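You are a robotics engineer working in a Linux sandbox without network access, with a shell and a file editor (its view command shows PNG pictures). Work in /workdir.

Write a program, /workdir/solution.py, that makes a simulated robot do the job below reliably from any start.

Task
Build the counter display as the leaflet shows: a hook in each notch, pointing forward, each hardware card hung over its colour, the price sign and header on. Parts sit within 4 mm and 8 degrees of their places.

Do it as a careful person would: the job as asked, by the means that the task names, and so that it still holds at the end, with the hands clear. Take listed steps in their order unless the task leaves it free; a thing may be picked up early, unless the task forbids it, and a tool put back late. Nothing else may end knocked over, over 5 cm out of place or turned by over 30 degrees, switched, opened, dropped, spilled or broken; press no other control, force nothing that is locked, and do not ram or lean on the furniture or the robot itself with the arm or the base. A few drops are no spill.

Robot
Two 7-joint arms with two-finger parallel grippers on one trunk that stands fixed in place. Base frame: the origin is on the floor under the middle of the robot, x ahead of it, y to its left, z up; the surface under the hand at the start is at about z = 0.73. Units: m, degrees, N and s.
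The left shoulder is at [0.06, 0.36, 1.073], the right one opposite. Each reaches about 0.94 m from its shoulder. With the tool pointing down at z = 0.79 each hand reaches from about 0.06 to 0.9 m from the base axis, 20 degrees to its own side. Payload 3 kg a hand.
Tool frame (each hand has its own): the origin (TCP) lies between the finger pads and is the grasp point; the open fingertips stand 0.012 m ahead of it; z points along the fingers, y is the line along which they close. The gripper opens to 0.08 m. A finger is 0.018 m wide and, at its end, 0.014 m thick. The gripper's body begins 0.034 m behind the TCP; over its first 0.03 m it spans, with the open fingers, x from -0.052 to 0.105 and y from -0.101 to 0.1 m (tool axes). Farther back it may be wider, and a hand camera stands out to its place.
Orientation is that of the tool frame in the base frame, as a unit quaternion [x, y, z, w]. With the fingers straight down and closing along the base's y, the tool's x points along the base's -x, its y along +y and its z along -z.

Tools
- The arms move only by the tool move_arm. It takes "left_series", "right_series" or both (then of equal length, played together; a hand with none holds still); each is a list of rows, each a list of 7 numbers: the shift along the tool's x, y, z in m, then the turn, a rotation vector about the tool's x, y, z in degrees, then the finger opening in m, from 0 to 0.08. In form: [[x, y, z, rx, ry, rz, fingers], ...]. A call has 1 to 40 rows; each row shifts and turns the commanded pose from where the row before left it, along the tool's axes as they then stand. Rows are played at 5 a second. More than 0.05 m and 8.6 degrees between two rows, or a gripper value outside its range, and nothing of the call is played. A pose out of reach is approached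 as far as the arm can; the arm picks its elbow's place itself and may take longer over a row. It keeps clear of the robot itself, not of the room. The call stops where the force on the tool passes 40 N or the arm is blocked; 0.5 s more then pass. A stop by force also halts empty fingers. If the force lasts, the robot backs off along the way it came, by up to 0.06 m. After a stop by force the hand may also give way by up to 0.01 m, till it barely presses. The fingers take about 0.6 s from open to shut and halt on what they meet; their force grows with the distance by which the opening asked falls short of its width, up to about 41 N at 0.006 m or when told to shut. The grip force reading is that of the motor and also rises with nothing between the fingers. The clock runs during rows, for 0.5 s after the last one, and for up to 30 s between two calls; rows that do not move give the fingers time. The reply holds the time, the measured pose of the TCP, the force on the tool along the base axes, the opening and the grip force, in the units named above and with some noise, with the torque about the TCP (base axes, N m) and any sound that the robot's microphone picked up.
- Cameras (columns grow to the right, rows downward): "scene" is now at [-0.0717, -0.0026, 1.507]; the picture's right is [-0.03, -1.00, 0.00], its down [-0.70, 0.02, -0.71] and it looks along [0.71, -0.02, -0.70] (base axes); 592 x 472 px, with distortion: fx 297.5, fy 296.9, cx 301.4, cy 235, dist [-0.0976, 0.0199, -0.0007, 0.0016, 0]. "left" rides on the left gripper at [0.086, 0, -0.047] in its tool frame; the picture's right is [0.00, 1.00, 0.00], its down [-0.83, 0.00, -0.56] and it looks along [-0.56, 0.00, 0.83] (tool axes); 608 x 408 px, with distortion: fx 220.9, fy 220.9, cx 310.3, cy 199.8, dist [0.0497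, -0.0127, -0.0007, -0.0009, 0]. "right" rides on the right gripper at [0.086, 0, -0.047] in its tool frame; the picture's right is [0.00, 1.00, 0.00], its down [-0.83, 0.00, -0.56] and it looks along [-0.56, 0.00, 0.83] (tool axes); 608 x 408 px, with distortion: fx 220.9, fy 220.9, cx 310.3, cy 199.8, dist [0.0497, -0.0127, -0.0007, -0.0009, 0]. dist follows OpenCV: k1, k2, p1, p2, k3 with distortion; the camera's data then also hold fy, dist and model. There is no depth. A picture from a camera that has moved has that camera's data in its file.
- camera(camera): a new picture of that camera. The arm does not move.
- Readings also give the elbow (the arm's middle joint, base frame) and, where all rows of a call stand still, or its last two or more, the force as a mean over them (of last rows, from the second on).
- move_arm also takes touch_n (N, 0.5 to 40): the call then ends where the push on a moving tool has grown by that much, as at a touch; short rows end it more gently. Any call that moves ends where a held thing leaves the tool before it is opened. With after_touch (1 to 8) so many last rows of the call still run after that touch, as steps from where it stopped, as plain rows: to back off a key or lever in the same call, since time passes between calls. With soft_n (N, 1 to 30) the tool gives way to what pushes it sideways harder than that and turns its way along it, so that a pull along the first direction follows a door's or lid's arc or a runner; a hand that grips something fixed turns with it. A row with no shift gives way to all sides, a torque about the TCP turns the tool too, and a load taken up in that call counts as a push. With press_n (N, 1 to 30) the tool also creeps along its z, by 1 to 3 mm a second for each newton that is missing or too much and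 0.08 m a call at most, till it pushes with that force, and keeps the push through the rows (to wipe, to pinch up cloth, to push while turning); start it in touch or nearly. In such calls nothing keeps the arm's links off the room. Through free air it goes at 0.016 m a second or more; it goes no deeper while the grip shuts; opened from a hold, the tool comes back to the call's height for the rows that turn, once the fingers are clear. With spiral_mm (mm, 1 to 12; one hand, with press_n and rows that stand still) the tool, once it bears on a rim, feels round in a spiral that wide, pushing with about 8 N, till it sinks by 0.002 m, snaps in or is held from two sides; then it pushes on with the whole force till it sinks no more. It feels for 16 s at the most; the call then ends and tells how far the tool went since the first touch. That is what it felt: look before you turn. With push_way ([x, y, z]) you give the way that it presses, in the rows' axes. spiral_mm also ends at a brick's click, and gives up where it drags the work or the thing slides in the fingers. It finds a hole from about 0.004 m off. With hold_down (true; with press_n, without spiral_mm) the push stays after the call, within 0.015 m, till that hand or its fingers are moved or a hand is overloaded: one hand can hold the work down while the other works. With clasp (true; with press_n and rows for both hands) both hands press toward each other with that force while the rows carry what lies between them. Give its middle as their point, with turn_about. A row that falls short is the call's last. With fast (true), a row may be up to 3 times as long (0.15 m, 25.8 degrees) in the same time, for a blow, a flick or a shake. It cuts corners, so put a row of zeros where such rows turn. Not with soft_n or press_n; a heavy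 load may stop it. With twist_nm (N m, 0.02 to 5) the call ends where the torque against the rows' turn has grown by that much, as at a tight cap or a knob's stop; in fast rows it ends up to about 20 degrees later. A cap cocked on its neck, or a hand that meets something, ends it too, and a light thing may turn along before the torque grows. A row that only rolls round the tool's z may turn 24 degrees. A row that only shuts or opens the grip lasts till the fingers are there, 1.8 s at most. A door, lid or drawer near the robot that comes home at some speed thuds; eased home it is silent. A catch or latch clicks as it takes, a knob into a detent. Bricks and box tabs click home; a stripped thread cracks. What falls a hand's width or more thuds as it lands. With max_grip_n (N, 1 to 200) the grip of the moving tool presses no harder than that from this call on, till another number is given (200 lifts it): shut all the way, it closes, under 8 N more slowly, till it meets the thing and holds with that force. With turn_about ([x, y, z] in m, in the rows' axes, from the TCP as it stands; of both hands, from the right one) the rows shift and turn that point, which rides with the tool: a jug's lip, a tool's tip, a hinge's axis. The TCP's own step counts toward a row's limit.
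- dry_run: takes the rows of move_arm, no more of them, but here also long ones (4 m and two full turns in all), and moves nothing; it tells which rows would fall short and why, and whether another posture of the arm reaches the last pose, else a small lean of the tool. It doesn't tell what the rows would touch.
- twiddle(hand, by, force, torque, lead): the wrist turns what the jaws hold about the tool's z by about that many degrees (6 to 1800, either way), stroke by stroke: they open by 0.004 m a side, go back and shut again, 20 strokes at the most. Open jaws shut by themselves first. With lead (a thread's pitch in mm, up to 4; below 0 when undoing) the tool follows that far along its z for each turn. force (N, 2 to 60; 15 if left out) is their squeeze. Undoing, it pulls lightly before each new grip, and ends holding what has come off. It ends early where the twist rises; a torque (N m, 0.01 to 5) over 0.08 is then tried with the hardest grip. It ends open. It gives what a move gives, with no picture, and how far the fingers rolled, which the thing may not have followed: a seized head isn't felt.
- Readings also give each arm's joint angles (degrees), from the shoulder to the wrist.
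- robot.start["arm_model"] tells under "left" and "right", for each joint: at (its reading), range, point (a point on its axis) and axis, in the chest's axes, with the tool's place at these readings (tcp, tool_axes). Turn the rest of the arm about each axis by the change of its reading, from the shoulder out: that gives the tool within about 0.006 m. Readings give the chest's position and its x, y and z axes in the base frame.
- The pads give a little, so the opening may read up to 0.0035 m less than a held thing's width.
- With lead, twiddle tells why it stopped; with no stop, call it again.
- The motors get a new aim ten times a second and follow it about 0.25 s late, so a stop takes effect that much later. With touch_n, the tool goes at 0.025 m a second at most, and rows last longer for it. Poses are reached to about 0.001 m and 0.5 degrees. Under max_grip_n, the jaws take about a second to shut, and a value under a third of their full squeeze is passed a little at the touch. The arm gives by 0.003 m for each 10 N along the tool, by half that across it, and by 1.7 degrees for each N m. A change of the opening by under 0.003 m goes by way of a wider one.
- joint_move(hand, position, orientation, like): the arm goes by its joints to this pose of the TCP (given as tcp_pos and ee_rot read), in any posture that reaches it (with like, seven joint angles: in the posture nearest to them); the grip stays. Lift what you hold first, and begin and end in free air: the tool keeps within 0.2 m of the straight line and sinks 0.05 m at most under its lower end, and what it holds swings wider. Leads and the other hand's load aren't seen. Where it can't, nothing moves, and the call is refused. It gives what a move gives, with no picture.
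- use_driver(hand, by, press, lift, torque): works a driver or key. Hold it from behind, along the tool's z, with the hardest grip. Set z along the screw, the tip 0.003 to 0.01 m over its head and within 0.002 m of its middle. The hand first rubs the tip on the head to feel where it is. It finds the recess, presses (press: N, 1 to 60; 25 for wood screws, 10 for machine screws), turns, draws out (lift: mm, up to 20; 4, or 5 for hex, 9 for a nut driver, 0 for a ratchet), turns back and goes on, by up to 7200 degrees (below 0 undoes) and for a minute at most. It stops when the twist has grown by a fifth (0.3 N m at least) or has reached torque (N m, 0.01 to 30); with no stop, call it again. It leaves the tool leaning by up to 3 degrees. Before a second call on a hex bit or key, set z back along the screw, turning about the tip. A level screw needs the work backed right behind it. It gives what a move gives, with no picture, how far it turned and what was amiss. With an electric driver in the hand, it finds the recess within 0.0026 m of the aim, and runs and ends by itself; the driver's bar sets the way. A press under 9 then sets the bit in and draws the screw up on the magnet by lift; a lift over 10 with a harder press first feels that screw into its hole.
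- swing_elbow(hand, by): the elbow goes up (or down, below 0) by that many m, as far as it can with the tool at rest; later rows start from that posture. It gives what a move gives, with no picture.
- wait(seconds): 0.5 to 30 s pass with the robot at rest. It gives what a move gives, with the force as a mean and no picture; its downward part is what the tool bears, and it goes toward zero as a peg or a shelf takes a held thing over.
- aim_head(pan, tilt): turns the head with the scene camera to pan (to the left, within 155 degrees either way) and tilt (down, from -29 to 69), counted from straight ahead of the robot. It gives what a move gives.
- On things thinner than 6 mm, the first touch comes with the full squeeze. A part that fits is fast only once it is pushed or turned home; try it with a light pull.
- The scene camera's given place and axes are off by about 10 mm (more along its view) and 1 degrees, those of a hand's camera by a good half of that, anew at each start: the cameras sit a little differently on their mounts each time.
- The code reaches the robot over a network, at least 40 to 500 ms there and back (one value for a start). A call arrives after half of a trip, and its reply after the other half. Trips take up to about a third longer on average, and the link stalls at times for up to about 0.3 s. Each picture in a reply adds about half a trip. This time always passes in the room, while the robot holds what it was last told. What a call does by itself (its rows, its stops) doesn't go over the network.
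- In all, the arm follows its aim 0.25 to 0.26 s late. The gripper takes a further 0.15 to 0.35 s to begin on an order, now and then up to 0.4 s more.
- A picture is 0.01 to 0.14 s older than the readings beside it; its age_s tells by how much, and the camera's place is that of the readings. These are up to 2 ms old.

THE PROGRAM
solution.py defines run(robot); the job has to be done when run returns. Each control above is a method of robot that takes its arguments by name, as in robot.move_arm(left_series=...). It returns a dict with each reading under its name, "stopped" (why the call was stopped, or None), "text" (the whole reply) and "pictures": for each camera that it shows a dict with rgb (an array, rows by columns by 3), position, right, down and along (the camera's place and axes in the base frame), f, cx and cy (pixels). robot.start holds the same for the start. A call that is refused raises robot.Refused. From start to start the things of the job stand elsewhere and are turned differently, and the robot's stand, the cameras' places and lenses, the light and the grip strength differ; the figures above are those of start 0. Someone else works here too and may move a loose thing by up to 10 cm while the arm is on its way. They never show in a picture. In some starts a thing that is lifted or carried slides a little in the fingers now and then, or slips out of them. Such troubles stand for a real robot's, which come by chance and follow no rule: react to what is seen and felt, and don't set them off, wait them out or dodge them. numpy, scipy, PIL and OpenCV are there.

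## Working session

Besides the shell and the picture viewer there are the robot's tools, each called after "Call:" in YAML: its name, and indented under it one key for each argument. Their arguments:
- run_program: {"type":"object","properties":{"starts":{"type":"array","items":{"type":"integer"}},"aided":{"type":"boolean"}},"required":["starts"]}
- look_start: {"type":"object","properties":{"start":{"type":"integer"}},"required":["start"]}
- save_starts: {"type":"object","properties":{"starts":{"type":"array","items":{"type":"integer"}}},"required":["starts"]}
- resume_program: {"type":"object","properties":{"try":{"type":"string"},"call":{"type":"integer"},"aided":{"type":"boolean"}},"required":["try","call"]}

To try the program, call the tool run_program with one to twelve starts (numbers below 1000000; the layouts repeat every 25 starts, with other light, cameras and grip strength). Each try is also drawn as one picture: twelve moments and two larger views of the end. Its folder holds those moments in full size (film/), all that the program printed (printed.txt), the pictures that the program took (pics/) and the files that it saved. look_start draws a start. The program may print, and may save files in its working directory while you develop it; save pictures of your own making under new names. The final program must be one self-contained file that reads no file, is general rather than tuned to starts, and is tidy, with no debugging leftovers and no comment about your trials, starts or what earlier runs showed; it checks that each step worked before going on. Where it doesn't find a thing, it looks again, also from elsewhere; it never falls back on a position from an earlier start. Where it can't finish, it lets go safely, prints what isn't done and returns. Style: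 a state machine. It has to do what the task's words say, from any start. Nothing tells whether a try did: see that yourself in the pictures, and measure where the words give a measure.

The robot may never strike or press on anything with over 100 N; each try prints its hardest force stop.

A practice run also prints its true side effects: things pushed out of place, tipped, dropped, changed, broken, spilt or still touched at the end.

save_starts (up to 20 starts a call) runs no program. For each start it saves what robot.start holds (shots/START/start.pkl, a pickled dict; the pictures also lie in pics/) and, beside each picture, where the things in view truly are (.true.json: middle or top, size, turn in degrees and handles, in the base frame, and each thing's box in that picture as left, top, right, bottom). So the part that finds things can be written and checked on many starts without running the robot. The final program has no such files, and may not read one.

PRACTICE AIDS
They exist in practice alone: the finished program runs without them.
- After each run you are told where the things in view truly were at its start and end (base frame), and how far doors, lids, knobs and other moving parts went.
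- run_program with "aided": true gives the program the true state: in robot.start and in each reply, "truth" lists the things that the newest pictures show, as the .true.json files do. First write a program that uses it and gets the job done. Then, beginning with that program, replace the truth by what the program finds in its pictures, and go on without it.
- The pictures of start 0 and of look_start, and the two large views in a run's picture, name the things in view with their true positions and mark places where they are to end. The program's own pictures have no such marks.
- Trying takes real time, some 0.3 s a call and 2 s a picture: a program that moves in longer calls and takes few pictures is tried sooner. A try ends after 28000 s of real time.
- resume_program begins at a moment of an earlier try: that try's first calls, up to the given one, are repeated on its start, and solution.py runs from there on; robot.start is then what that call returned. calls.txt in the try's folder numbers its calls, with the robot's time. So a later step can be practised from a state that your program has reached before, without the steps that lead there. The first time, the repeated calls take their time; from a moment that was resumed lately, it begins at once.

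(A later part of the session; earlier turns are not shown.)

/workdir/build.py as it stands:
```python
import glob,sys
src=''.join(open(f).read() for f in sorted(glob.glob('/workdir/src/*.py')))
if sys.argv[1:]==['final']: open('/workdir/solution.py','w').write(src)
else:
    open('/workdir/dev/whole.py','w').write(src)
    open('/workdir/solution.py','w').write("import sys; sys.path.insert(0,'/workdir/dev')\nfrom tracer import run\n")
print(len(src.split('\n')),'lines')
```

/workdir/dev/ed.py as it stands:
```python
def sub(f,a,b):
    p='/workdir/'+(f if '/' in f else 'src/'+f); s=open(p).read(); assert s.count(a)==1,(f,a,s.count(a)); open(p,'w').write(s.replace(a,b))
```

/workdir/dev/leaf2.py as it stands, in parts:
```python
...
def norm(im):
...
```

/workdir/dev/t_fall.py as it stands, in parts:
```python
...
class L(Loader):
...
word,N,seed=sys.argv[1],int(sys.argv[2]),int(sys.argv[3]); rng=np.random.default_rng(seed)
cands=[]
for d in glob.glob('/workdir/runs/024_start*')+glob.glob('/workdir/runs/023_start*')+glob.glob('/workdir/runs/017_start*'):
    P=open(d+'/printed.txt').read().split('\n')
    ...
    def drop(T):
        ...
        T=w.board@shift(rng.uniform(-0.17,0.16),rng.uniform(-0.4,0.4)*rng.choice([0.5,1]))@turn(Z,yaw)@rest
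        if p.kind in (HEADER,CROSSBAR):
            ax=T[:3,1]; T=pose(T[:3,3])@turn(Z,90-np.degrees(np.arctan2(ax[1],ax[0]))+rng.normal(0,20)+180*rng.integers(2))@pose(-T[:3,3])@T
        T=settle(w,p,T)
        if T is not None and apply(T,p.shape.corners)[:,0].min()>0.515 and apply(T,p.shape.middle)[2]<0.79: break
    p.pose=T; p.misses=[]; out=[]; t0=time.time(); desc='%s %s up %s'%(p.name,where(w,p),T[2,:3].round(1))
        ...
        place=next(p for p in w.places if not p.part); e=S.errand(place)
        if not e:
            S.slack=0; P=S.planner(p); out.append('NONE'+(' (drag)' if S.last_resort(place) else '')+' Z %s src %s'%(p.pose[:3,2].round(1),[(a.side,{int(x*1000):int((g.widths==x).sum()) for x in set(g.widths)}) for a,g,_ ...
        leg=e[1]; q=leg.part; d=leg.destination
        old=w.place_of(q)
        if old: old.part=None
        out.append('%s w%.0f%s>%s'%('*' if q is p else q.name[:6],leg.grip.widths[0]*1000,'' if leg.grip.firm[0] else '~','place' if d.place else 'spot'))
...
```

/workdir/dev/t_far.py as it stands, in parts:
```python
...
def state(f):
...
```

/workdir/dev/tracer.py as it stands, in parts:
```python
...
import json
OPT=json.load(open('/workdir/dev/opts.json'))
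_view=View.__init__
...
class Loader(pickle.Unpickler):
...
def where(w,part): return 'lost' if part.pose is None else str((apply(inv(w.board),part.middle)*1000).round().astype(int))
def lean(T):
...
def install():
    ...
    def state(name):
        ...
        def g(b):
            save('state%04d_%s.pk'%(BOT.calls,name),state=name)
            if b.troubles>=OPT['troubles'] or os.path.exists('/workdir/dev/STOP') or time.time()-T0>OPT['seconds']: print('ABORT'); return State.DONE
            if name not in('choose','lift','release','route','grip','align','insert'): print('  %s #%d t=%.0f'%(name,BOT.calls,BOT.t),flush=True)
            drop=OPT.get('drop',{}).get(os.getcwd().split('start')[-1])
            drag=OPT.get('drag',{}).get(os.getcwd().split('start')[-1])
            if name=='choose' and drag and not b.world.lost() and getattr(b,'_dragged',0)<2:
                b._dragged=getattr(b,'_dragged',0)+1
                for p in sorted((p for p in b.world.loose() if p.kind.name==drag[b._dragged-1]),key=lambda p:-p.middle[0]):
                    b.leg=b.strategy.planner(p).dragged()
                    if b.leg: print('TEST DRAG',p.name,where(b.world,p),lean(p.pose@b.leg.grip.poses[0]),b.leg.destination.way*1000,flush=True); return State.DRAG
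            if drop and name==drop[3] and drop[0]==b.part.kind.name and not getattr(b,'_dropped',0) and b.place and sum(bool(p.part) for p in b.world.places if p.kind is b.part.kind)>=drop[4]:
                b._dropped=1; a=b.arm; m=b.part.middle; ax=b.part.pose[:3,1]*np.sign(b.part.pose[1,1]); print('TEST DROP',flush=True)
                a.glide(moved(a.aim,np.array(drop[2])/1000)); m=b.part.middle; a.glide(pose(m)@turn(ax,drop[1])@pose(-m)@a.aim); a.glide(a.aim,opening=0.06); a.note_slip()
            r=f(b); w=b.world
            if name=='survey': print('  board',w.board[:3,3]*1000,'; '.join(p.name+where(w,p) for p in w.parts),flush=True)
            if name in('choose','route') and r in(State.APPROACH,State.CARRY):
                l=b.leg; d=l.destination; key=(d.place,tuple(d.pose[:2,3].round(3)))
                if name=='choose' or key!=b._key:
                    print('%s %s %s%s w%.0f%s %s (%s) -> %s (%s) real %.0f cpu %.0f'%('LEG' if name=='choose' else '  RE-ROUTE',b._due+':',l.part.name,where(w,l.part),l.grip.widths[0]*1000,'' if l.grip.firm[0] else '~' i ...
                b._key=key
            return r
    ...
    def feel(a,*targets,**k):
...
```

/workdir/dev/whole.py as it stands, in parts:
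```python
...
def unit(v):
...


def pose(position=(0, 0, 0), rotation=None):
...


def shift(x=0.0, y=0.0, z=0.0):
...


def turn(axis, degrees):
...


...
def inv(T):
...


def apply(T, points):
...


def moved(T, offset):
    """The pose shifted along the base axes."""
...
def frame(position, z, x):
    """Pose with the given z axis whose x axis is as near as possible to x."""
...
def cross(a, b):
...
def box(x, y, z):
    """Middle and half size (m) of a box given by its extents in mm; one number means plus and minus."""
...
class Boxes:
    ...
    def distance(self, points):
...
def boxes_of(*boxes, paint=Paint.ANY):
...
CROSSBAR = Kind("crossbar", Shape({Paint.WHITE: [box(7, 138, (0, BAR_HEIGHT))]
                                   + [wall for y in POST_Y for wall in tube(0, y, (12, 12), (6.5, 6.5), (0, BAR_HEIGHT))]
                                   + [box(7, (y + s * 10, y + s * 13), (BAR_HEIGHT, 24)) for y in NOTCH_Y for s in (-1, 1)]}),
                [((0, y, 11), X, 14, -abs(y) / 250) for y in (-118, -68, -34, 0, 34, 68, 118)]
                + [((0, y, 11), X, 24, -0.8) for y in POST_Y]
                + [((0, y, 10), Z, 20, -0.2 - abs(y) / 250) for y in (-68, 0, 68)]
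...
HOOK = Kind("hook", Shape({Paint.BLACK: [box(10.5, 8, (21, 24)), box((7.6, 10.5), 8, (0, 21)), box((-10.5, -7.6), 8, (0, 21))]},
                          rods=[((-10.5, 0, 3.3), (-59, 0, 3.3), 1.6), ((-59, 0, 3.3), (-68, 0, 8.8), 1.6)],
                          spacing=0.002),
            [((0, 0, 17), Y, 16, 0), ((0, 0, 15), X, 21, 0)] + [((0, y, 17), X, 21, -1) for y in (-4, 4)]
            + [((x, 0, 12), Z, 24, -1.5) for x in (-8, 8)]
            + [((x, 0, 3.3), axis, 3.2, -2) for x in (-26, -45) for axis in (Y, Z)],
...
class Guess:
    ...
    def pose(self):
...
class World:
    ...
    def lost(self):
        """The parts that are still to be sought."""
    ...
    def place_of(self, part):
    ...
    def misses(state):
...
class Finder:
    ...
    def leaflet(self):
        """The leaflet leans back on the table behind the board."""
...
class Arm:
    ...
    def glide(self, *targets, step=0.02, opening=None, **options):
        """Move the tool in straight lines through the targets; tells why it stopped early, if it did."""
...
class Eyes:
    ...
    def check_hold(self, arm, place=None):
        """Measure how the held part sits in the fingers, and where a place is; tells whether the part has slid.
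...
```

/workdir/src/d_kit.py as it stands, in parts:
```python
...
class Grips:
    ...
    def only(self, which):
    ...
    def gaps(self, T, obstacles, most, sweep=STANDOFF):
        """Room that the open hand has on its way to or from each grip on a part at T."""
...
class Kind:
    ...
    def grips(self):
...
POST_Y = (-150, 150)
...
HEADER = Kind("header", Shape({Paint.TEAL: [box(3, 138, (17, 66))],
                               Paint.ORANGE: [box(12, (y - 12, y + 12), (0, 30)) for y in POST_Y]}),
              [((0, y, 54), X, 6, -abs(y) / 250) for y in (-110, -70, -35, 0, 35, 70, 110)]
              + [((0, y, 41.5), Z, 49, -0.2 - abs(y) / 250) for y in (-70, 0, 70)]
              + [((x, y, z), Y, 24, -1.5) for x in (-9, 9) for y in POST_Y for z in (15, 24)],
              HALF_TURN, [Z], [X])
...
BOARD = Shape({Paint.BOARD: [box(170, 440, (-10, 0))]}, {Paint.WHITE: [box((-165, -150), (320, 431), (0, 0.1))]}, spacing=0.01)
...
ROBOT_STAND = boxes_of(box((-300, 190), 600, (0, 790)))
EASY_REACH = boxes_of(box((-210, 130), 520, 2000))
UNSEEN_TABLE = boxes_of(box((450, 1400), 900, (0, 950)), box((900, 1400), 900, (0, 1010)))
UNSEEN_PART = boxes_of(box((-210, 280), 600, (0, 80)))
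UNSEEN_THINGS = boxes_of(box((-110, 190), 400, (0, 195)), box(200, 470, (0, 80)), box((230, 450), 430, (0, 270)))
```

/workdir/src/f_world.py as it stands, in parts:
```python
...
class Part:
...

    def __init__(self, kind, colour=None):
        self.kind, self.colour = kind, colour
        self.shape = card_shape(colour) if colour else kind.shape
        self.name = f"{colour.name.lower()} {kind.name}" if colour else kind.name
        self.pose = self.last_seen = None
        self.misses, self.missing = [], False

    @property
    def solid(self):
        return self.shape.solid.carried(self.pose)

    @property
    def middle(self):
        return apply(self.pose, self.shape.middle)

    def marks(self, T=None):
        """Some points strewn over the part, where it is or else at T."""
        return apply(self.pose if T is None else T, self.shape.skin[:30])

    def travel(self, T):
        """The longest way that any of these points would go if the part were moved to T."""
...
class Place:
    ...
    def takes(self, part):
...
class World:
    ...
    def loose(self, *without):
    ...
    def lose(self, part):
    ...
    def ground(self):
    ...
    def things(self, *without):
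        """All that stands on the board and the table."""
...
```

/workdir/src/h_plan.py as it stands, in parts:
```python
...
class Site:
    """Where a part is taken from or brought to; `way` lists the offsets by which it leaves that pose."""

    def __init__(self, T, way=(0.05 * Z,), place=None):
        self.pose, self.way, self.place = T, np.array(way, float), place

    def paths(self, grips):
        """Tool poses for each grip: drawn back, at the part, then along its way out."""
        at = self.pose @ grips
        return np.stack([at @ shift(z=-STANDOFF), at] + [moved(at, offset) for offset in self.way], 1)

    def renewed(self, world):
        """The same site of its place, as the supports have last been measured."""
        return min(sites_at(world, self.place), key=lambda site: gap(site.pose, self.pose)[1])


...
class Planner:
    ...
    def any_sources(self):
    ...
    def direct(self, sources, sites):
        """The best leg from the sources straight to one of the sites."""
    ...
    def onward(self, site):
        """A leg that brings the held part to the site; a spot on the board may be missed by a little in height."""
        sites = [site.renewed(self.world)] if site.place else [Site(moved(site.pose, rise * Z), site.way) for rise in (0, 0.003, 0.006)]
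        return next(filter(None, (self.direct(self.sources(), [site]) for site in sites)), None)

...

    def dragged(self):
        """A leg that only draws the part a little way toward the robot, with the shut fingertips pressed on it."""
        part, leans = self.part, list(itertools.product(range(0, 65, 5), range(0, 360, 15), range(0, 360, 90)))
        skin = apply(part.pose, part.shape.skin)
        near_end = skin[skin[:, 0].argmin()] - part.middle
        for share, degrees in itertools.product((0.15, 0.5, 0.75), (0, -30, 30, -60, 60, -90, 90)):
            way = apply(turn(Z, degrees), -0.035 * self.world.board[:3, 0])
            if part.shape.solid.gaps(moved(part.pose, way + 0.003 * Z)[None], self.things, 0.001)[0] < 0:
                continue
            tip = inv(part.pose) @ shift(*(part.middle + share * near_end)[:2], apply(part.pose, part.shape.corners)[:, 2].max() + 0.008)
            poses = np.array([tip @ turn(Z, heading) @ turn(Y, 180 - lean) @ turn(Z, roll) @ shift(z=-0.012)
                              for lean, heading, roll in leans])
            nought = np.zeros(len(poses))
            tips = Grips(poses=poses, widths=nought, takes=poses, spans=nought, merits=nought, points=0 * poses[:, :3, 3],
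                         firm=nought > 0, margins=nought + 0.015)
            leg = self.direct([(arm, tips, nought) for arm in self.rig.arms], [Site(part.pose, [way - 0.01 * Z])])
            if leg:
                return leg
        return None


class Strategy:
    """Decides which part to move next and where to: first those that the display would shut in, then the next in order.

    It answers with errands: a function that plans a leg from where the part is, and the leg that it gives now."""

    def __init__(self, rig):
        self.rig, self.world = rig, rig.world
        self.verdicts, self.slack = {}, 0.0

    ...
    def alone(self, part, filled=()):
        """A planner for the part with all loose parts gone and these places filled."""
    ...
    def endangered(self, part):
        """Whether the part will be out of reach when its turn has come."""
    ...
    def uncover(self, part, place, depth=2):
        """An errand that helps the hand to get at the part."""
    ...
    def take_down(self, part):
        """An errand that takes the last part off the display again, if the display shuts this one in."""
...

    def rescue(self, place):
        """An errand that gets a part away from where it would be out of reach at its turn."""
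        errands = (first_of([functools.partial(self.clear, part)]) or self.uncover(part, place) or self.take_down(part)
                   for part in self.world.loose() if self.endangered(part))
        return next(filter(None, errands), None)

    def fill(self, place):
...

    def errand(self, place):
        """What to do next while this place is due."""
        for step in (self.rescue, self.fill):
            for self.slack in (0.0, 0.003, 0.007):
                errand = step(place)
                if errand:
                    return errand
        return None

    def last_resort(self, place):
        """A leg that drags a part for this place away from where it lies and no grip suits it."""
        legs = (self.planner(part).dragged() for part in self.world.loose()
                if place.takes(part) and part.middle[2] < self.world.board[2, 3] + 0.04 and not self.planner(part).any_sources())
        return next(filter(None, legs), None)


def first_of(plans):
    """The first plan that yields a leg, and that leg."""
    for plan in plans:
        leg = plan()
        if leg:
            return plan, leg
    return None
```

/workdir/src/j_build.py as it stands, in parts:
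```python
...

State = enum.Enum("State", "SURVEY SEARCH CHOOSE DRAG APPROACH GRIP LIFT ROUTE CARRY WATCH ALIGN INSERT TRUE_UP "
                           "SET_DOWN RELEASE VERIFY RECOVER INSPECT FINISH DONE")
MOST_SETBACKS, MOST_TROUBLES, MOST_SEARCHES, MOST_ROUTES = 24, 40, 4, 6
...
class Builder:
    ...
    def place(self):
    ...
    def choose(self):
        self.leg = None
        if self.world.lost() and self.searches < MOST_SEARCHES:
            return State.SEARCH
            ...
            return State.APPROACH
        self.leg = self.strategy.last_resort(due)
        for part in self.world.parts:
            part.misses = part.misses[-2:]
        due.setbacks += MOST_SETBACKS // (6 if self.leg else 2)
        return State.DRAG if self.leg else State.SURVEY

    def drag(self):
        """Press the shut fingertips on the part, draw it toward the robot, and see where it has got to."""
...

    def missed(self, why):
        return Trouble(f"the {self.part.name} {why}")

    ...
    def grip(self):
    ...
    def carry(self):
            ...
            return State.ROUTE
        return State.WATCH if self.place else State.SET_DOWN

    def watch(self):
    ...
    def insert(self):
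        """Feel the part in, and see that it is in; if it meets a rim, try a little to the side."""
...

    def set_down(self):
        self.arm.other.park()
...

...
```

```bash
cd /workdir/dev; cat > /tmp/e1.py <<'E'
import sys,re; sys.path.insert(0,'/workdir/dev')
from ed import sub
sub('d_kit.py','''EASY_REACH = boxes_of(box((-210, 130), 520, 2000))
''','''EASY_REACH = boxes_of(box((-210, 130), 520, 2000))
OPEN_GROUND = boxes_of(*[box((-170, 150), (side * 250, side * 450), 2000) for side in (-1, 1)])
''')
sub('f_world.py','''    def marks(self, T=None):''','''    @property
    def core(self):
        """The middle of its bulk."""
        return apply(self.pose, self.shape.skin.mean(0))

    def marks(self, T=None):''')
sub('h_plan.py','''    """Where a part is taken from or brought to; `way` lists the offsets by which it leaves that pose."""

    def __init__(self, T, way=(0.05 * Z,), place=None):
        self.pose, self.way, self.place = T, np.array(way, float), place
''','''    """Where a part is taken from or brought to; `way` lists the offsets by which it leaves that pose.

    `catch` is another part that it is to rake in as it comes along that way."""

    def __init__(self, T, way=(0.05 * Z,), place=None, catch=None):
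        self.pose, self.way, self.place, self.catch = T, np.array(way, float), place, catch
''')
sub('h_plan.py','''        sites = [site.renewed(self.world)] if site.place else [Site(moved(site.pose, rise * Z), site.way) for rise in (0, 0.003, 0.006)]
''','''        raised = [Site(moved(site.pose, rise * Z), site.way, catch=site.catch) for rise in (0, 0.003, 0.006)]
        sites = [site.renewed(self.world)] if site.place else raised
''')
s=open('/workdir/src/h_plan.py').read()
a=s.index('    def dragged(self):'); b=s.index('class Strategy:')
s=s[:a]+'''    def slides(self):
        """Level shifts, the best first, by which the part can be drawn toward open ground."""
        part, found = self.part, []
        for degrees in range(0, 360, 20):
            ways = np.outer(np.arange(0, 0.101, 0.005), turn(Z, degrees)[:3, 0])
            room = part.shape.solid.gaps(np.array([moved(part.pose, way + 0.003 * Z) for way in ways]), self.obstacles, 0.001)
            ways = ways[np.logical_and.accumulate(room > min(room[0], 0) - 0.001)]
            left = OPEN_GROUND.distance(apply(inv(self.world.board), part.core + ways)) + 0.1 * np.linalg.norm(ways, axis=1)
            found.append((left[0] - left.min(), ways[left.argmin()]))
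        return [way for gain, way in sorted(found, key=lambda option: -option[0]) if gain > 0.005]

    def raking(self, catch, slide):
        """A leg in which the header's far socket is lowered behind another part and draws it along by the slide."""
        sources = [(arm, grips.only(grips.firm), scores[grips.firm]) for arm, grips, scores in self.sources()]
        shape, others, back = self.kind.shape, self.world.things(self.part, catch), -unit(slide)
        heights = apply(catch.pose, catch.shape.corners)[:, 2]
        floor = self.world.board[2, 3] + BOARD.low[2] * (heights.min() < self.world.board[2, 3] - 0.004)
        for roll, slant in itertools.product((0, -30, 30), (0, -25, 25, -50, 50)):
            T = frame(0, Z, np.cross(back, Z)) @ turn(Z, slant) @ turn(X, -10) @ turn(Y, roll) @ shift(y=-POST_Y[1] / 1000)
            T = moved(T, (*catch.core[:2], max(floor + 0.002, heights.max() - 0.018) - apply(T, shape.corners)[:, 2].min()))
            poses = np.array([moved(T, distance * back) for distance in np.arange(0.09, 0, -0.003)])
            touch = poses[(shape.solid.gaps(poses, catch.solid, 0.001) < 0).argmax()]
            end, stroke = moved(touch, slide), 0.012 * back - slide
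            path = np.array([moved(end, share * stroke + rise * Z) for share in np.linspace(0, 1, 6) for rise in (0, 0.03, 0.06)])
            if shape.solid.gaps(path, others, 0.01).min() > 0.005 and shape.solid.gaps(path, self.ground, 0.001).min() > 0:
                leg = self.direct(sources, [Site(end @ twin, [stroke, stroke + 0.06 * Z], catch=catch) for twin in self.kind.twins])
                if leg:
                    return leg
        return None


'''+s[b:]
a=s.index('    def last_resort(self, place):'); b=s.index('def first_of(plans):')
s=s[:a].rstrip('\n')+'\n\n\n'+s[b:]
open('/workdir/src/h_plan.py','w').write(s)
sub('h_plan.py','''    def rescue(self, place):
        """An errand that gets a part away from where it would be out of reach at its turn."""
        errands = (first_of([functools.partial(self.clear, part)]) or self.uncover(part, place) or self.take_down(part)
                   for part in self.world.loose() if self.endangered(part))
        return next(filter(None, errands), None)
''','''    def rake(self, part):
        """A leg in which the header serves as a rake for a part that lies on the board or the table."""
        header = next((other for other in self.world.loose(part) if other.kind is HEADER), None)
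        if not header or part.middle[2] > self.world.board[2, 3] + 0.04:
            return None
        planner = self.planner(header)
        return next(filter(None, (planner.raking(part, slide) for slide in self.planner(part).slides())), None)

    def rescue(self, place):
        """An errand that gets a part away from where it is out of reach, or would be so at its turn."""
        errands = (first_of([functools.partial(self.clear, part)]) or self.uncover(part, place) or self.take_down(part)
                   or not self.alone(part).any_sources() and first_of([functools.partial(self.rake, part)])
                   for part in self.world.loose() if self.endangered(part))
        return next(filter(None, errands), None)
''')
sub('h_plan.py','''    def errand(self, place):
        """What to do next while this place is due."""
        for step in (self.rescue, self.fill):
''','''    def stir(self, place):
        """An errand that shifts a part for the place, in the hope that it will then lie better."""
        return first_of(functools.partial(self.rake, part) for part in self.world.loose() if place.takes(part))

    def errand(self, place):
        """What to do next while this place is due."""
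        for step in (self.rescue, self.fill, self.stir):
''')
sub('j_build.py','"SURVEY SEARCH CHOOSE DRAG APPROACH GRIP LIFT ROUTE CARRY WATCH ALIGN INSERT TRUE_UP "','"SURVEY SEARCH CHOOSE APPROACH GRIP LIFT ROUTE CARRY WATCH ALIGN INSERT TRUE_UP RAKE "')
s=open('/workdir/src/j_build.py').read()
a=s.index('        self.leg = self.strategy.last_resort(due)'); b=s.index('    def missed(self, why):')
s=s[:a]+'''        for part in self.world.parts:
            part.misses = part.misses[-2:]
        due.setbacks += MOST_SETBACKS // 3
        return State.SURVEY

'''+s[b:]
open('/workdir/src/j_build.py','w').write(s)
sub('j_build.py','''        return State.WATCH if self.place else State.SET_DOWN
''','''        return State.WATCH if self.place else State.RAKE if self.leg.destination.catch else State.SET_DOWN
''')
sub('j_build.py','''    def set_down(self):''','''    def rake(self):
        """Lower the header's far socket behind a part and draw that nearer; it has to be sought again afterward."""
        arm, site = self.arm, self.leg.destination
        behind, stroke = site.paths(arm.grip.poses)[0, 2], site.way[0]
        if not arm.feel(moved(behind, 0.006 * Z), step=0.003, force=2):
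            if arm.feel(moved(behind, -0.001 * Z), step=0.0013, force=1.5):
                arm.glide(moved(arm.aim, 0.002 * Z))
            start = arm.pose
            arm.feel(moved(start, -stroke), step=0.003, force=3)
            site.catch.pose = moved(site.catch.pose, arm.pose[:3, 3] - start[:3, 3])
            arm.glide(moved(arm.aim, 0.005 * unit(stroke)))
        arm.feel(moved(arm.pose, 0.06 * Z))
        self.world.lose(site.catch)
        site.catch.misses, self.routes = [], MOST_ROUTES
        self.eyes.check_hold(arm)
        return State.ROUTE

    def set_down(self):''')
E
python /tmp/e1.py; cd ..; python build.py; grep -n "drag\|last_resort" src/*.py dev/tracer.py dev/t_state.py dev/t_fall.py dev/t_plan.py
```

```text
2859 lines
dev/tracer.py:132:            drag=OPT.get('drag',{}).get(os.getcwd().split('start')[-1])
dev/tracer.py:133:            if name=='choose' and drag and not b.world.lost() and getattr(b,'_dragged',0)<2:
dev/tracer.py:134:                b._dragged=getattr(b,'_dragged',0)+1
dev/tracer.py:135:                for p in sorted((p for p in b.world.loose() if p.kind.name==drag[b._dragged-1]),key=lambda p:-p.middle[0]):
dev/tracer.py:136:                    b.leg=b.strategy.planner(p).dragged()
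dev/t_state.py:13:        leg=S.last_resort(place); print('NONE',place.name,'drag' if leg else '',[p.name+where(w,p) for p in w.loose()],'%.0fs'%(time.time()-t0))
dev/t_state.py:15:        print('  drag',leg.arm.side,lean(leg.part.pose@leg.grip.poses[0]),leg.destination.way*1000,(leg.part.pose@leg.grip.poses[0])[:3,3]*1000); leg.part.pose=moved(leg.part.pose,leg.destination.way[0]*(1,1,0)); continue
dev/t_fall.py:54:            S.slack=0; P=S.planner(p); out.append('NONE'+(' (drag)' if S.last_resort(place) else '')+' Z %s src %s'%(p.pose[:3,2].round(1),[(a.side,{int(x*1000):int((g.widths==x).sum()) for x in set(g.widths)}) for a,g,_ in P.any_sources()])); break
```

```bash
cd /workdir; cat > /tmp/e2.py <<'E'
import sys,re; sys.path.insert(0,'/workdir/dev')
from ed import sub
s=open('/workdir/dev/tracer.py').read()
a=s.index("            drag=OPT.get('drag'"); b=s.index("            if drop and name==drop[3]")
s=s[:a]+'''            rake=OPT.get('rake',{}).get(os.getcwd().split('start')[-1])
            if name=='choose' and rake and not b.world.lost() and getattr(b,'_raked',0)<len(rake):
                b._raked=getattr(b,'_raked',0)+1; b._due='test'; b.searches=b.routes=b.nudges=0; b.strategy.slack=0.0
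                for p in sorted((p for p in b.world.loose() if p.kind.name==rake[b._raked-1]),key=lambda p:-p.middle[0]):
                    e=first_of([functools.partial(b.strategy.rake,p)])
                    if e: b.plan,b.leg=e; b._key=None; print('TEST RAKE',p.name,where(b.world,p),b.leg.arm.side,lean(b.leg.destination.pose@b.leg.grip.poses[0]),b.leg.destination.way[0]*1000,flush=True); return State.APPROACH
            if name=='rake': d=b.leg.destination; print('  RAKE',d.catch.name,where(b.world,d.catch),'stroke',d.way[0]*1000,flush=True)
'''+s[b:]
open('/workdir/dev/tracer.py','w').write(s)
s=open('/workdir/dev/t_state.py').read()
a=s.index("    if not e:"); b=s.index("    leg=e[1]; q=leg.part")
s=s[:a]+'''    if not e: print('NONE',place.name,[p.name+where(w,p) for p in w.loose()],'%.0fs'%(time.time()-t0)); break
    d=e[1].destination
    if d.catch:
        print('rake',d.catch.name,where(w,d.catch),e[1].arm.side,lean(d.pose@e[1].grip.poses[0]),'stroke',d.way[0]*1000,'pinch',e[1].grip.points[0]*1000,'%.0fs'%(time.time()-t0),flush=True); d.catch.pose=moved(d.catch.pose,0.012*unit(d.way[0])-d.way[0]); continue
'''+s[b:]
open('/workdir/dev/t_state.py','w').write(s)
sub('dev/t_fall.py',"+(' (drag)' if S.last_resort(place) else '')","")
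sub('dev/t_fall.py',"        old=w.place_of(q)\n","        if d.catch: out.append('RAKE'); d.catch.pose=moved(d.catch.pose,0.012*unit(d.way[0])-d.way[0]); continue\n        old=w.place_of(q)\n")
E
python /tmp/e2.py; export OMP_NUM_THREADS=1; (timeout 250 python dev/t_state.py runs/024_start145/state0806_choose.pk 6 > /tmp/a.txt 2>&1 & timeout 250 python dev/t_state.py runs/025_start157/state0439_choose.pk 8 > /tmp/b.txt 2>&1; wait); cat /tmp/a.txt /tmp/b.txt
```

```text
rake yellow card [ 268 -412   -3] right tilt 50 az 40 cam +0.8 stroke [85.8 72.  -0. ] pinch [   0. -110.   54.] 1s
yellow card[ 192 -476   -3] up [ 1.  0. -0.] w46~ right (tilt 45 az 42 cam +0.7) -> [-90   0   7] [ 1. -0.  0.] 1s
yellow card[-90   0   7] up [ 1. -0.  0.] w46 right (tilt 15 az -0 cam -0.3) -> yellow card [0. 0. 1.] 0s
green card[ -45 -202    8] up [ 1. -0. -0.] w46 right (tilt 15 az -170 cam -0.3) -> green card [0. 0. 1.] 0s
header[-14 325  33] up [ 0. -0.  1.] w6 right (tilt 60 az 30 cam +0.9) -> header [0. 0. 1.] 0s
rake hook [222  65   2] left tilt 50 az -75 cam +0.8 stroke [ -3.8 -21.7  -0. ] pinch [   0. -110.   54.] 1s
NONE hook over red ['header[-162 -173   34]', 'red card[ 160 -240    8]', 'yellow card[  21 -295   11]', 'blue card[ -66 -275    8]', 'green card[ 153 -376    7]', 'hook[224  75   2]'] 3s
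```

```bash
cd /workdir; export OMP_NUM_THREADS=1; grep -n "LEG header" -A12 runs/025_start158/printed.txt | cut -c1-150 | head -20; awk '$1>=722 && $1<=735' runs/025_start158/moves.txt | cut -c1-140; cat > /tmp/t.py <<'E'
import sys; sys.path.insert(0,'/workdir/dev')
from t_far import *
b=state('runs/025_start157/state0439_choose.pk'); w=b.world; S=b.strategy; S.slack=0
p=next(p for p in w.loose() if p.kind is HOOK); h=next(p for p in w.loose() if p.kind is HEADER)
print(inv(w.board)@p.pose*[1,1,1,1000]); print(inv(w.board)@w.leaflet.pose*[1,1,1,1000]); print(apply(inv(w.board),p.core)*1000)
print('gap leaflet',p.solid.gaps(np.eye(4)[None],w.leaflet.solid,0.1))
for s in S.planner(p).slides():
    t=time.time(); l=S.planner(h).raking(p,s); print(s*1000,bool(l),round(time.time()-t,1))
E
python /tmp/t.py
```

```text
367:LEG header: header[-136   23   35] w6 right (tilt 60 az 90 cam +0.9) -> header (tilt 60 az 90 cam +0.9) real 1530 cpu 135
368-  approach #719 t=1148
369-    follow #724 header 1v trust 3.0 g/a 3.5 a 3426 e 0.86/711 d 0.4 moved 1.6 0.7 err [ 1.3 -0.6  0.7] (yaw -90.0 tilt 0)
370-    follow #726 header 2v trust 3.1 g/a 3.8 a 8268 e 0.87/1438 d 0.3 moved 0.2 0.1 err [ 1.3 -0.5  0.6] (yaw -90.0 tilt 0)
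371-    hand #734 1v trust 3.2 g/a 3.0 a 6511 e 0.89/758 d 1.1 slid [ 0.1  0.  -0.   0.  -0.1  0. ] err [-0.4 -0.8  0.2] (yaw -90.0 tilt 0)
372-  carry #734 t=1172
373-    hand #738 1v trust 2.4 g/a 2.4 a 6514 e 0.75/743 d 1.1 slid [-0.1  0.   0.1  0.  -0.1  0.1] err [ 0.1 -0.2  0.7] (yaw -90.0 tilt 0)
374-  watch #738 t=1179
375-    observer dist 237 elev 31 az -179 along-y 0.86
376-    hand #741 2v trust 1.8 g/a 2.4 a 20090 e 0.65/1972 d 1.0 slid [ 1.4 -0.3  0.   0.1 -0.3  0.1] err [-0.3 -0.7  0.6] (yaw -90.0 tilt 0)
377-    gauge 2v seat [-2.2  0.  -0.1  0.  -0.  -0.1] part-seat [ 1.1 -0.5 47.4 -0.1  0.2  0.1] d 0.7 err [-0.3 -1.1  0.4] (yaw -90.0 tilt 0)
378-    hand #747 2v trust 2.1 g/a 2.6 a 18191 e 0.70/1891 d 1.0 slid [ 0.1 -0.  -0.2 -0.  -0.1  0. ] err [-0.1 -0.7  0.6] (yaw -90.0 tilt 0)
379-    gauge 2v seat [-2.1 -0.4 -0.6  0.  -0.   0.3] part-seat [ 0.2  0.4 26.3  0.1 -0.2 -0.3] d 0.7 err [-0.1 -0.6  0.8] (yaw -90.0 tilt 0)
722 t1156 move_arm right 1 [ 420.2 -480.2 1053.2] F [-0.3, -0.5, -0.4] [-0.01, 0.0, 0.01] w 14.4  
723 t1159 joint_move right  [ 590.7 -172.5  828.4] F [-0.1, -0.4, -0.5] [0.01, 0.0, -0.01] w 14.4  
725 t1162 move_arm right 9 [ 591.1 -144.8  810.4] F [-0.4, -0.2, 0.0] [0.0, -0.01, -0.03] w 14.4  
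727 t1164 move_arm right 7 [ 591.1 -123.3  798.2] F [-0.1, -0.1, 0.1] [0.01, 0.01, 0.03] w 14.4  
728 t1165 move_arm right 3 [ 591.4 -119.8  796.8] F [0.3, 0.6, 1.1] [-0.01, 0.02, 0.03] w 14.4  
729 t1166 move_arm right 1 [ 591.5 -119.8  796. ] F [0.1, -0.8, 0.3] [-0.04, 0.0, -0.02] w 14.4  
730 t1167 move_arm right 1 [ 591.4 -120.   795.8] F [0.6, 0.0, -1.2] [0.02, 0.02, 0.0] w 14.4  
731 t1168 move_arm right 1 [ 591.1 -119.9  795.8] F [0.3, -0.5, -0.1] [-0.02, 0.03, -0.07] w 14.4  
732 t1169 move_arm right 1 [ 590.9 -120.   795.7] F [-0.1, 0.0, 0.4] [0.03, 0.03, -0.01] w 5.4  
733 t1172 move_arm right 13 [ 591.2 -121.1  846.1] F [0.6, 0.1, -0.8] [-0.14, -0.04, 0.0] w 5.4  
735 t1174 joint_move right  [ 619.6 -185.6  906.2] F [0.3, 0.0, -0.4] [-0.14, 0.04, 0.02] w 5.4  
[[   0.1   -1.    -0.   224.9]
 [   1.     0.1   -0.    93.8]
 [   0.    -0.     1.   -10.1]
 [   0.     0.     0.  1000. ]]
[[   0.9   -0.     0.5  242.2]
 [   0.     1.     0.   -28.9]
 [  -0.5   -0.     0.9   -2.5]
 [   0.     0.     0.  1000. ]]
[223.9  84.5   1.4]
gap leaflet [0.]
[-17.4  98.5   0. ] False 0.7
[-45.   77.9   0. ] False 0.2
[-46.   38.6   0. ] False 0.2
[-42.3  15.4   0. ] False 0.2
[-45.   0.   0.] False 0.2
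[1.7 9.8 0. ] True 0.2
```

```bash
cd /workdir; export OMP_NUM_THREADS=1; cat > /tmp/t.py <<'E'
import sys; sys.path.insert(0,'/workdir/dev')
from t_far import *
b=state('runs/025_start157/state0439_choose.pk'); w=b.world; S=b.strategy; S.slack=0
catch=p=next(p for p in w.loose() if p.kind is HOOK); h=next(p for p in w.loose() if p.kind is HEADER)
self=S.planner(h)
for slide in S.planner(p).slides()[:3]:
  for slide in (slide,slide/2):
        print('slide',slide*1000)
        sources = [(arm, grips.only(grips.firm), scores[grips.firm]) for arm, grips, scores in self.sources()]
        shape, others, back = self.kind.shape, self.world.things(self.part, catch), -unit(slide)
        heights = apply(catch.pose, catch.shape.corners)[:, 2]
        floor = self.world.board[2, 3] + BOARD.low[2] * (heights.min() < self.world.board[2, 3] - 0.004)
        for roll in (0,-30,30):
          o=''
          for slant in (-50,-25,0,25,50):
            T = frame(0, Z, np.cross(back, Z)) @ turn(Z, slant) @ turn(X, -10) @ turn(Y, roll) @ shift(y=-POST_Y[1] / 1000)
            T = moved(T, (*catch.core[:2], max(floor + 0.002, heights.max() - 0.018) - apply(T, shape.corners)[:, 2].min()))
            poses = np.array([moved(T, distance * back) for distance in np.arange(0.09, 0, -0.003)])
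            touch = poses[(shape.solid.gaps(poses, catch.solid, 0.001) < 0).argmax()]
            end, stroke = moved(touch, slide), 0.012 * back - slide
            path = np.array([moved(end, share * stroke + rise * Z) for share in np.linspace(0, 1, 6) for rise in (0, 0.03, 0.06)])
            leg = self.direct(sources, [Site(end @ twin, [stroke, stroke + 0.06 * Z], catch=catch) for twin in self.kind.twins])
            o+=' | %d: leaf %.0f oth %.0f gr %.0f %s'%(slant,1000*shape.solid.gaps(path, w.leaflet.solid, 0.01).min(),1000*shape.solid.gaps(path, w.things(h,catch,w.leaflet), 0.01).min(),1000*shape.solid.gaps(path, self.ground, 0.001).min(),'LEG' if leg else '')
          print(roll,o)
E
python /tmp/t.py
```

```text
slide [-17.4  98.5   0. ]
0  | -50: leaf -81 oth 10 gr 1  | -25: leaf -18 oth 10 gr 1  | 0: leaf -7 oth 10 gr 1  | 25: leaf -12 oth 10 gr 1 LEG | 50: leaf -11 oth -12 gr 1 LEG
-30  | -50: leaf -65 oth 10 gr 1  | -25: leaf -12 oth 10 gr 1  | 0: leaf -3 oth 10 gr 1  | 25: leaf -5 oth 10 gr 1 LEG | 50: leaf -6 oth -20 gr 1 LEG
30  | -50: leaf -73 oth 10 gr 1  | -25: leaf -8 oth 10 gr 1  | 0: leaf 4 oth 10 gr 1 LEG | 25: leaf -5 oth -4 gr 1 LEG | 50: leaf -5 oth -19 gr 1 LEG
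slide [-8.7 49.2  0. ]
0  | -50: leaf -81 oth 10 gr 1  | -25: leaf -18 oth 10 gr 1  | 0: leaf -7 oth 10 gr 1  | 25: leaf -12 oth 10 gr 1 LEG | 50: leaf -11 oth -12 gr 1 LEG
-30  | -50: leaf -65 oth 10 gr 1  | -25: leaf -12 oth 10 gr 1  | 0: leaf -3 oth 10 gr 1  | 25: leaf -5 oth 10 gr 1 LEG | 50: leaf -6 oth -20 gr 1 LEG
30  | -50: leaf -73 oth 10 gr 1  | -25: leaf -8 oth 10 gr 1  | 0: leaf 4 oth 10 gr 1 LEG | 25: leaf -5 oth -4 gr 1 LEG | 50: leaf -5 oth -15 gr 1 LEG
slide [-45.   77.9   0. ]
0  | -50: leaf -25 oth 10 gr 1  | -25: leaf -11 oth 10 gr 1  | 0: leaf -14 oth 10 gr 0 LEG | 25: leaf -17 oth -7 gr 1 LEG | 50: leaf -12 oth -16 gr 1 LEG
-30  | -50: leaf -27 oth 10 gr 1  | -25: leaf -10 oth 10 gr 1  | 0: leaf -14 oth 10 gr 1 LEG | 25: leaf -15 oth -2 gr 1 LEG | 50: leaf -15 oth -24 gr 1 LEG
30  | -50: leaf -15 oth 10 gr 1  | -25: leaf -4 oth 10 gr 1 LEG | 0: leaf -7 oth 10 gr 1 LEG | 25: leaf -10 oth -27 gr 1 LEG | 50: leaf -7 oth -21 gr 1 LEG
slide [-22.5  39.    0. ]
0  | -50: leaf -25 oth 10 gr 1  | -25: leaf -11 oth 10 gr 1  | 0: leaf -14 oth 10 gr 1 LEG | 25: leaf -17 oth -7 gr 1 LEG | 50: leaf -12 oth -2 gr 1 LEG
-30  | -50: leaf -27 oth 10 gr 1  | -25: leaf -10 oth 10 gr 1  | 0: leaf -14 oth 10 gr 1 LEG | 25: leaf -15 oth -2 gr 1 LEG | 50: leaf -15 oth -21 gr 1 LEG
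30  | -50: leaf -15 oth 10 gr 1  | -25: leaf -4 oth 10 gr 1 LEG | 0: leaf -7 oth 10 gr 1 LEG | 25: leaf -10 oth -26 gr 1 LEG | 50: leaf -7 oth 7 gr 1 LEG
slide [-46.   38.6   0. ]
0  | -50: leaf -20 oth 10 gr 1  | -25: leaf -22 oth 10 gr 1 LEG | 0: leaf -23 oth 10 gr 1 LEG | 25: leaf -18 oth -9 gr 1 LEG | 50: leaf -19 oth -4 gr 1 LEG
-30  | -50: leaf -14 oth 10 gr 1  | -25: leaf -16 oth 10 gr 1 LEG | 0: leaf -18 oth 10 gr 1 LEG | 25: leaf -18 oth -23 gr 1 LEG | 50: leaf -16 oth -1 gr 1 LEG
30  | -50: leaf -13 oth 10 gr 1 LEG | -25: leaf -15 oth 10 gr 1 LEG | 0: leaf -17 oth -10 gr 1 LEG | 25: leaf -18 oth -0 gr 1 LEG | 50: leaf -17 oth -4 gr 1 LEG
slide [-23.   19.3   0. ]
0  | -50: leaf -20 oth 10 gr 1  | -25: leaf -22 oth 10 gr 1 LEG | 0: leaf -23 oth 10 gr 1 LEG | 25: leaf -18 oth 3 gr 1 LEG | 50: leaf -19 oth -6 gr 1 LEG
-30  | -50: leaf -14 oth 10 gr 1  | -25: leaf -16 oth 10 gr 1 LEG | 0: leaf -18 oth 10 gr 1 LEG | 25: leaf -18 oth -22 gr 1 LEG | 50: leaf -17 oth -2 gr 1 LEG
30  | -50: leaf -13 oth 10 gr 1 LEG | -25: leaf -15 oth 10 gr 1 LEG | 0: leaf -17 oth -10 gr 1 LEG | 25: leaf -18 oth 10 gr 1 LEG | 50: leaf -17 oth -5 gr 1 LEG
```

```bash
cd /workdir; export OMP_NUM_THREADS=1; cat > /tmp/e3.py <<'E'
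import sys,re; sys.path.insert(0,'/workdir/dev')
from ed import sub
sub('h_plan.py',"part.core + ways)) + 0.1 * np.linalg","part.core + ways)) + 0.2 * np.linalg")
sub('h_plan.py','''        for roll, slant in itertools.product((0, -30, 30), (0, -25, 25, -50, 50)):
            T = frame(0, Z, np.cross(back, Z)) @ turn(Z, slant) @ turn(X, -10) @ turn(Y, roll) @ shift(y=-POST_Y[1] / 1000)
''','''        for beside, roll, slant in itertools.product((0, -0.008, 0.008), (0, -30, 30), (0, -25, 25, -50, 50)):
            T = frame(0, Z, np.cross(back, Z)) @ turn(Z, slant) @ turn(X, -10) @ turn(Y, roll) @ shift(beside, -POST_Y[1] / 1000)
''')
sub('h_plan.py',"shape.solid.gaps(path, others, 0.01).min() > 0.005 and","shape.solid.gaps(path, others, 0.01).min() > 0.003 and")
sub('dev/t_fall.py',"        if p.kind in (HEADER,CROSSBAR):\n","        if FAR: T=w.board@shift(rng.uniform(0.2,0.31),rng.uniform(0.1,0.56)*(1 if p.kind is HOOK else -1))@turn(Z,yaw)@(rest if k<(3 if p.kind is HOOK else 1) else p.kind.rests[0])\n        if p.kind in (HEADER,CROSSBAR):\n")
sub('dev/t_fall.py',"cands=[]\n","cands=[]; FAR=os.environ.get('FAR')\n")
sub('dev/t_fall.py',"apply(T,p.shape.middle)[2]<0.79: break","apply(T,p.shape.middle)[2]<(0.75 if FAR else 0.79) and abs(T[1,3]-w.board[1,3])<0.57: break")
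E
python /tmp/e3.py; python build.py; timeout 250 python dev/t_state.py runs/025_start157/state0439_choose.pk 8; (FAR=1 timeout 400 python dev/t_fall.py card 30 1 > /tmp/a.txt 2>&1 & FAR=1 timeout 400 python dev/t_fall.py hook 30 1 > /tmp/b.txt 2>&1; wait); cat /tmp/a.txt /tmp/b.txt | cut -c1-200
```

```text
2859 lines
rake hook [222  65   2] left tilt 30 az -3 cam -0.1 stroke [  19.4 -110.3   -0. ] pinch [  0. -70.  54.] 1s
hook[ 56  34 178] up [ 0. -0.  1.] w21 left (tilt 31 az -87 cam +0.5) -> [-120  125   12] [-0.  0.  1.] 2s
hook[ 56 -34 179] up [ 0. -0.  1.] w21 right (tilt 14 az 84 cam +0.2) -> [-120   25   12] [0. 0. 1.] 2s
hook[  56 -103  178] up [ 0. -0.  1.] w21 right (tilt 13 az 81 cam -0.2) -> [ -75 -125   12] [-0. -0.  1.] 2s
crossbar[ 85   0 179] up [ 0. -0.  1.] w20 left (tilt 90 az 15 cam +0.0) -> [  0 400  12] [-1. -0.  0.] 3s
price sign[23  1 38] up [0. 0. 1.] w4 right (tilt 15 az 86 cam -0.3) -> [-100 -300   21] [-0. -0.  1.] 1s
post[ 85 150 113] up [-0. -0.  1.] w18 left (tilt 60 az -91 cam -0.9) -> [-60 250   9] [-0.  1.  0.] 3s
hook[205 163   2] up [0. 0. 1.] w21~ left (tilt 40 az -5 cam +0.6) -> [-105  100   12] [-0.  0.  1.] 1s
0 yellow card [ 247 -481   -3] up [ 1. -0. -0.] | RAKE; * w44~>spot; * w46>place | 2s
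1 yellow card [ 295 -550   -3] up [ 1. -0.  0.] | RAKE; * w46~>spot; * w46>place | 1s
2 blue card [ 309 -508   -3] up [ 1. -0. -0.] | RAKE; RAKE; * w44>spot; * w46>place | 2s
3 green card [ 211 -331    0] up [ 1.  -0.   0.1] | * w46~>spot; * w46>place | 1s
4 blue card [ 268 -436   -3] up [1. 0. 0.] | RAKE; * w44>spot; * w46>place | 1s
5 blue card [ 206 -312   -2] up [ 1.  -0.  -0.1] | * w44~>spot; * w46>place | 1s
6 yellow card [ 203 -217    1] up [ 1.  -0.  -0.2] | * w46~>spot; * w46>place | 1s
7 blue card [ 229 -269   -3] up [ 1.  0. -0.] | * w44~>spot; * w46>place | 2s
8 blue card [ 286 -525   -3] up [ 1. -0. -0.] | RAKE; * w44~>spot; * w46>place | 2s
9 yellow card [ 306 -509   -3] up [ 1.  0. -0.] | RAKE; RAKE; * w44~>spot; * w46>place | 2s
10 green card [ 233 -493   -3] up [ 1. -0.  0.] | RAKE; * w46>place | 0s
11 blue card [ 235 -388   -3] up [ 1.  0. -0.] | RAKE; * w44>spot; * w46>place | 1s
12 red card [ 231 -371   -3] up [ 1.  0. -0.] | blue c w46>spot; * w44~>spot; * w46>place | 2s
13 yellow card [ 261 -466   -3] up [1. 0. 0.] | RAKE; * w46~>spot; * w46>place | 1s
14 red card [ 246 -432   -3] up [ 1. -0. -0.] | * w46~>spot; * w44>spot; * w46>place | 2s
15 green card [ 280 -405   -3] up [ 1.  0. -0.] | RAKE; * w46>spot; * w46>place | 1s
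16 blue card [ 232 -510   -3] up [ 1.  0. -0.] | RAKE; * w46>spot; * w46>place | 1s
17 yellow card [ 270 -478   -3] up [1. 0. 0.] | RAKE; * w46~>spot; * w46>place | 1s
18 blue card [ 253 -499   -3] up [ 1.  0. -0.] | RAKE; * w44~>spot; * w46>place | 1s
19 yellow card [ 292 -299   -3] up [ 1. -0. -0.] | RAKE; * w31~>spot; * w46>place | 2s
20 blue card [ 255 -189   -3] up [ 1. -0.  0.] | RAKE; yellow w46>spot; red ca w46>spot; hook w21>spot; hook w21>spot; hook w21>spot; hook w21>spot; crossb w20>spot; price  w4>spot; post w18>spot; pos
21 green card [ 219 -245   -3] up [1. 0. 0.] | RAKE; blue c w31>spot; yellow w46~>spot; red ca w46>spot; hook w21>spot; hook w21>spot; hook w21>spot; hook w21>spot; crossb w14>spot; price  w4>spot; po
22 yellow card [ 244 -379   -3] up [ 1. -0. -0.] | RAKE; * w44~>spot; * w46>place | 1s
23 yellow card [ 253 -542   -3] up [ 1.  0. -0.] | RAKE; * w31>spot; * w46>place | 1s
24 yellow card [ 306 -410   -3] up [ 1. -0. -0.] | RAKE; RAKE; * w44~>spot; * w46>place | 2s
25 yellow card [ 283 -548   -3] up [ 1. -0.  0.] | RAKE; * w46~>spot; * w46>place | 2s
26 red card [ 299 -286   -3] up [1. 0. 0.] | RAKE; * w46~>spot; * w46>place | 2s
27 green card [ 231 -521   -3] up [ 1. -0.  0.] | * w46~>spot; * w46>place | 1s
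28 green card [ 238 -532   -3] up [ 1.  0. -0.] | RAKE; * w31~>spot; * w46>place | 1s
29 blue card [ 223 -382   -3] up [ 1. -0. -0.] | * w44~>spot; * w46>place | 1s
card 28 of 30
0 hook [247 481  -2] up [-0. -1. -0.] | RAKE; * w24~>spot; * w21>place | 2s
1 hook [213 429   2] up [0. 0. 1.] | hook w16>spot; hook w21>place; hook w16>spot; hook w21>place; hook w16>spot; hook w21>place; * w16>spot; * w21>place | 11s
2 hook [309 508   2] up [-0. -0.  1.] | RAKE; RAKE; hook w16>spot; hook w21>place; * w16>place | 7s
3 hook [211 331   9] up [-0.  0.  1.] | hook w16>spot; hook w21>place; hook w16>spot; hook w21>place; hook w16>place; * w21~>spot; * w21>place | 17s
4 hook [268 436   2] up [0. 0. 1.] | RAKE; hook w16>spot; hook w21>place; * w16>spot; * w21>place | 8s
5 hook [206 311   0] up [ 0.2  1.  -0.1] | * w24~>spot; hook w16>spot; hook w21>place; * w21>spot; * w21>place | 14s
6 hook [258 488  -2] up [-0. -1.  0.] | RAKE; hook w16>place; hook w16>spot; hook w21>place; hook w16>place; * w24~>spot; * w21>place | 7s
7 hook [229 269  -2] up [0. 1. 0.] | * w21~>spot; * w21>place | 2s
8 hook [286 525  -2] up [-0. -1. -0.] | RAKE; * w3~>spot; * w21>place | 1s
9 hook [306 509   2] up [ 0. -0.  1.] | RAKE; hook w16>place; hook w21>place; * w16>spot; * w21>place | 3s
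10 hook [233 493   2] up [-0.  0.  1.] | RAKE; yellow w44~>spot; RAKE; hook w21>spot; hook w21>place; * w21>spot; * w21>place | 12s
11 hook [235 388   2] up [0. 0. 1.] | hook w16>spot; hook w21>place; hook w21>spot; hook w21>place; * w16>spot; * w21>place | 6s
12 hook [231 371   2] up [ 0. -0.  1.] | hook w16>spot; hook w21>place; hook w16>place; hook w21>place; * w16>spot; * w21>place | 9s
13 hook [261 466  -2] up [ 0.  1. -0.] | RAKE; hook w16>place; hook w21>place; * w21>spot; * w21>place | 5s
14 hook [246 432  -2] up [-0. -1. -0.] | RAKE; hook w16>spot; hook w21>place; hook w16>place; hook w21>place; * w21>spot; * w21>spot; * w21>place | 18s
15 hook [280 405   2] up [ 0. -0.  1.] | RAKE; hook w21>place; hook w16>place; hook w21>place; * w21>spot; * w21>place | 5s
16 hook [232 510   2] up [ 0. -0.  1.] | * w21>spot; * w21>place | 1s
17 hook [270 478   2] up [0. 0. 1.] | RAKE; hook w16>place; * w21>spot; * w21>place | 2s
18 hook [253 499   2] up [ 0. -0.  1.] | hook w16>place; * w16>spot; * w21>place | 2s
19 hook [269 407  -2] up [-0.  1.  0.] | RAKE; hook w16>spot; hook w21>place; hook w21>spot; hook w21>place; * w24~>spot; * w21>spot; * w16>place | 23s
20 hook [255 189  -2] up [-0. -1.  0.] | RAKE; * w21~>spot; hook w21>place; * w21>place | 5s
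21 hook [219 245   2] up [0. 0. 1.] | * w16~>spot; * w21>place | 2s
22 hook [244 379  -2] up [-0.  1.  0.] | RAKE; hook w16>spot; hook w21>place; hook w21>place; * w24~>spot; * w21>place | 13s
23 hook [253 542   2] up [ 0. -0.  1.] | RAKE; * w21>spot; * w21>place | 3s
24 hook [293 277  -2] up [-0.  1. -0.] | RAKE; RAKE; hook w3~>spot; hook w21>place; NONE Z [ 0.8 -0.6 -0. ] src [] | 18s
25 hook [250 424   2] up [0. 0. 1.] | * w16~>spot; * w21>place | 3s
26 hook [310 254  -2] up [-0.  1.  0.] | RAKE; * w3~>spot; * w21>place | 1s
27 hook [231 521   2] up [-0.  0.  1.] | RAKE; * w21>place | 1s
28 hook [238 532   2] up [ 0. -0.  1.] | * w16~>spot; * w16>place | 2s
29 hook [223 382   2] up [-0.  0.  1.] | hook w21>spot; * w3~>spot; * w21>place | 3s
hook 29 of 30
```

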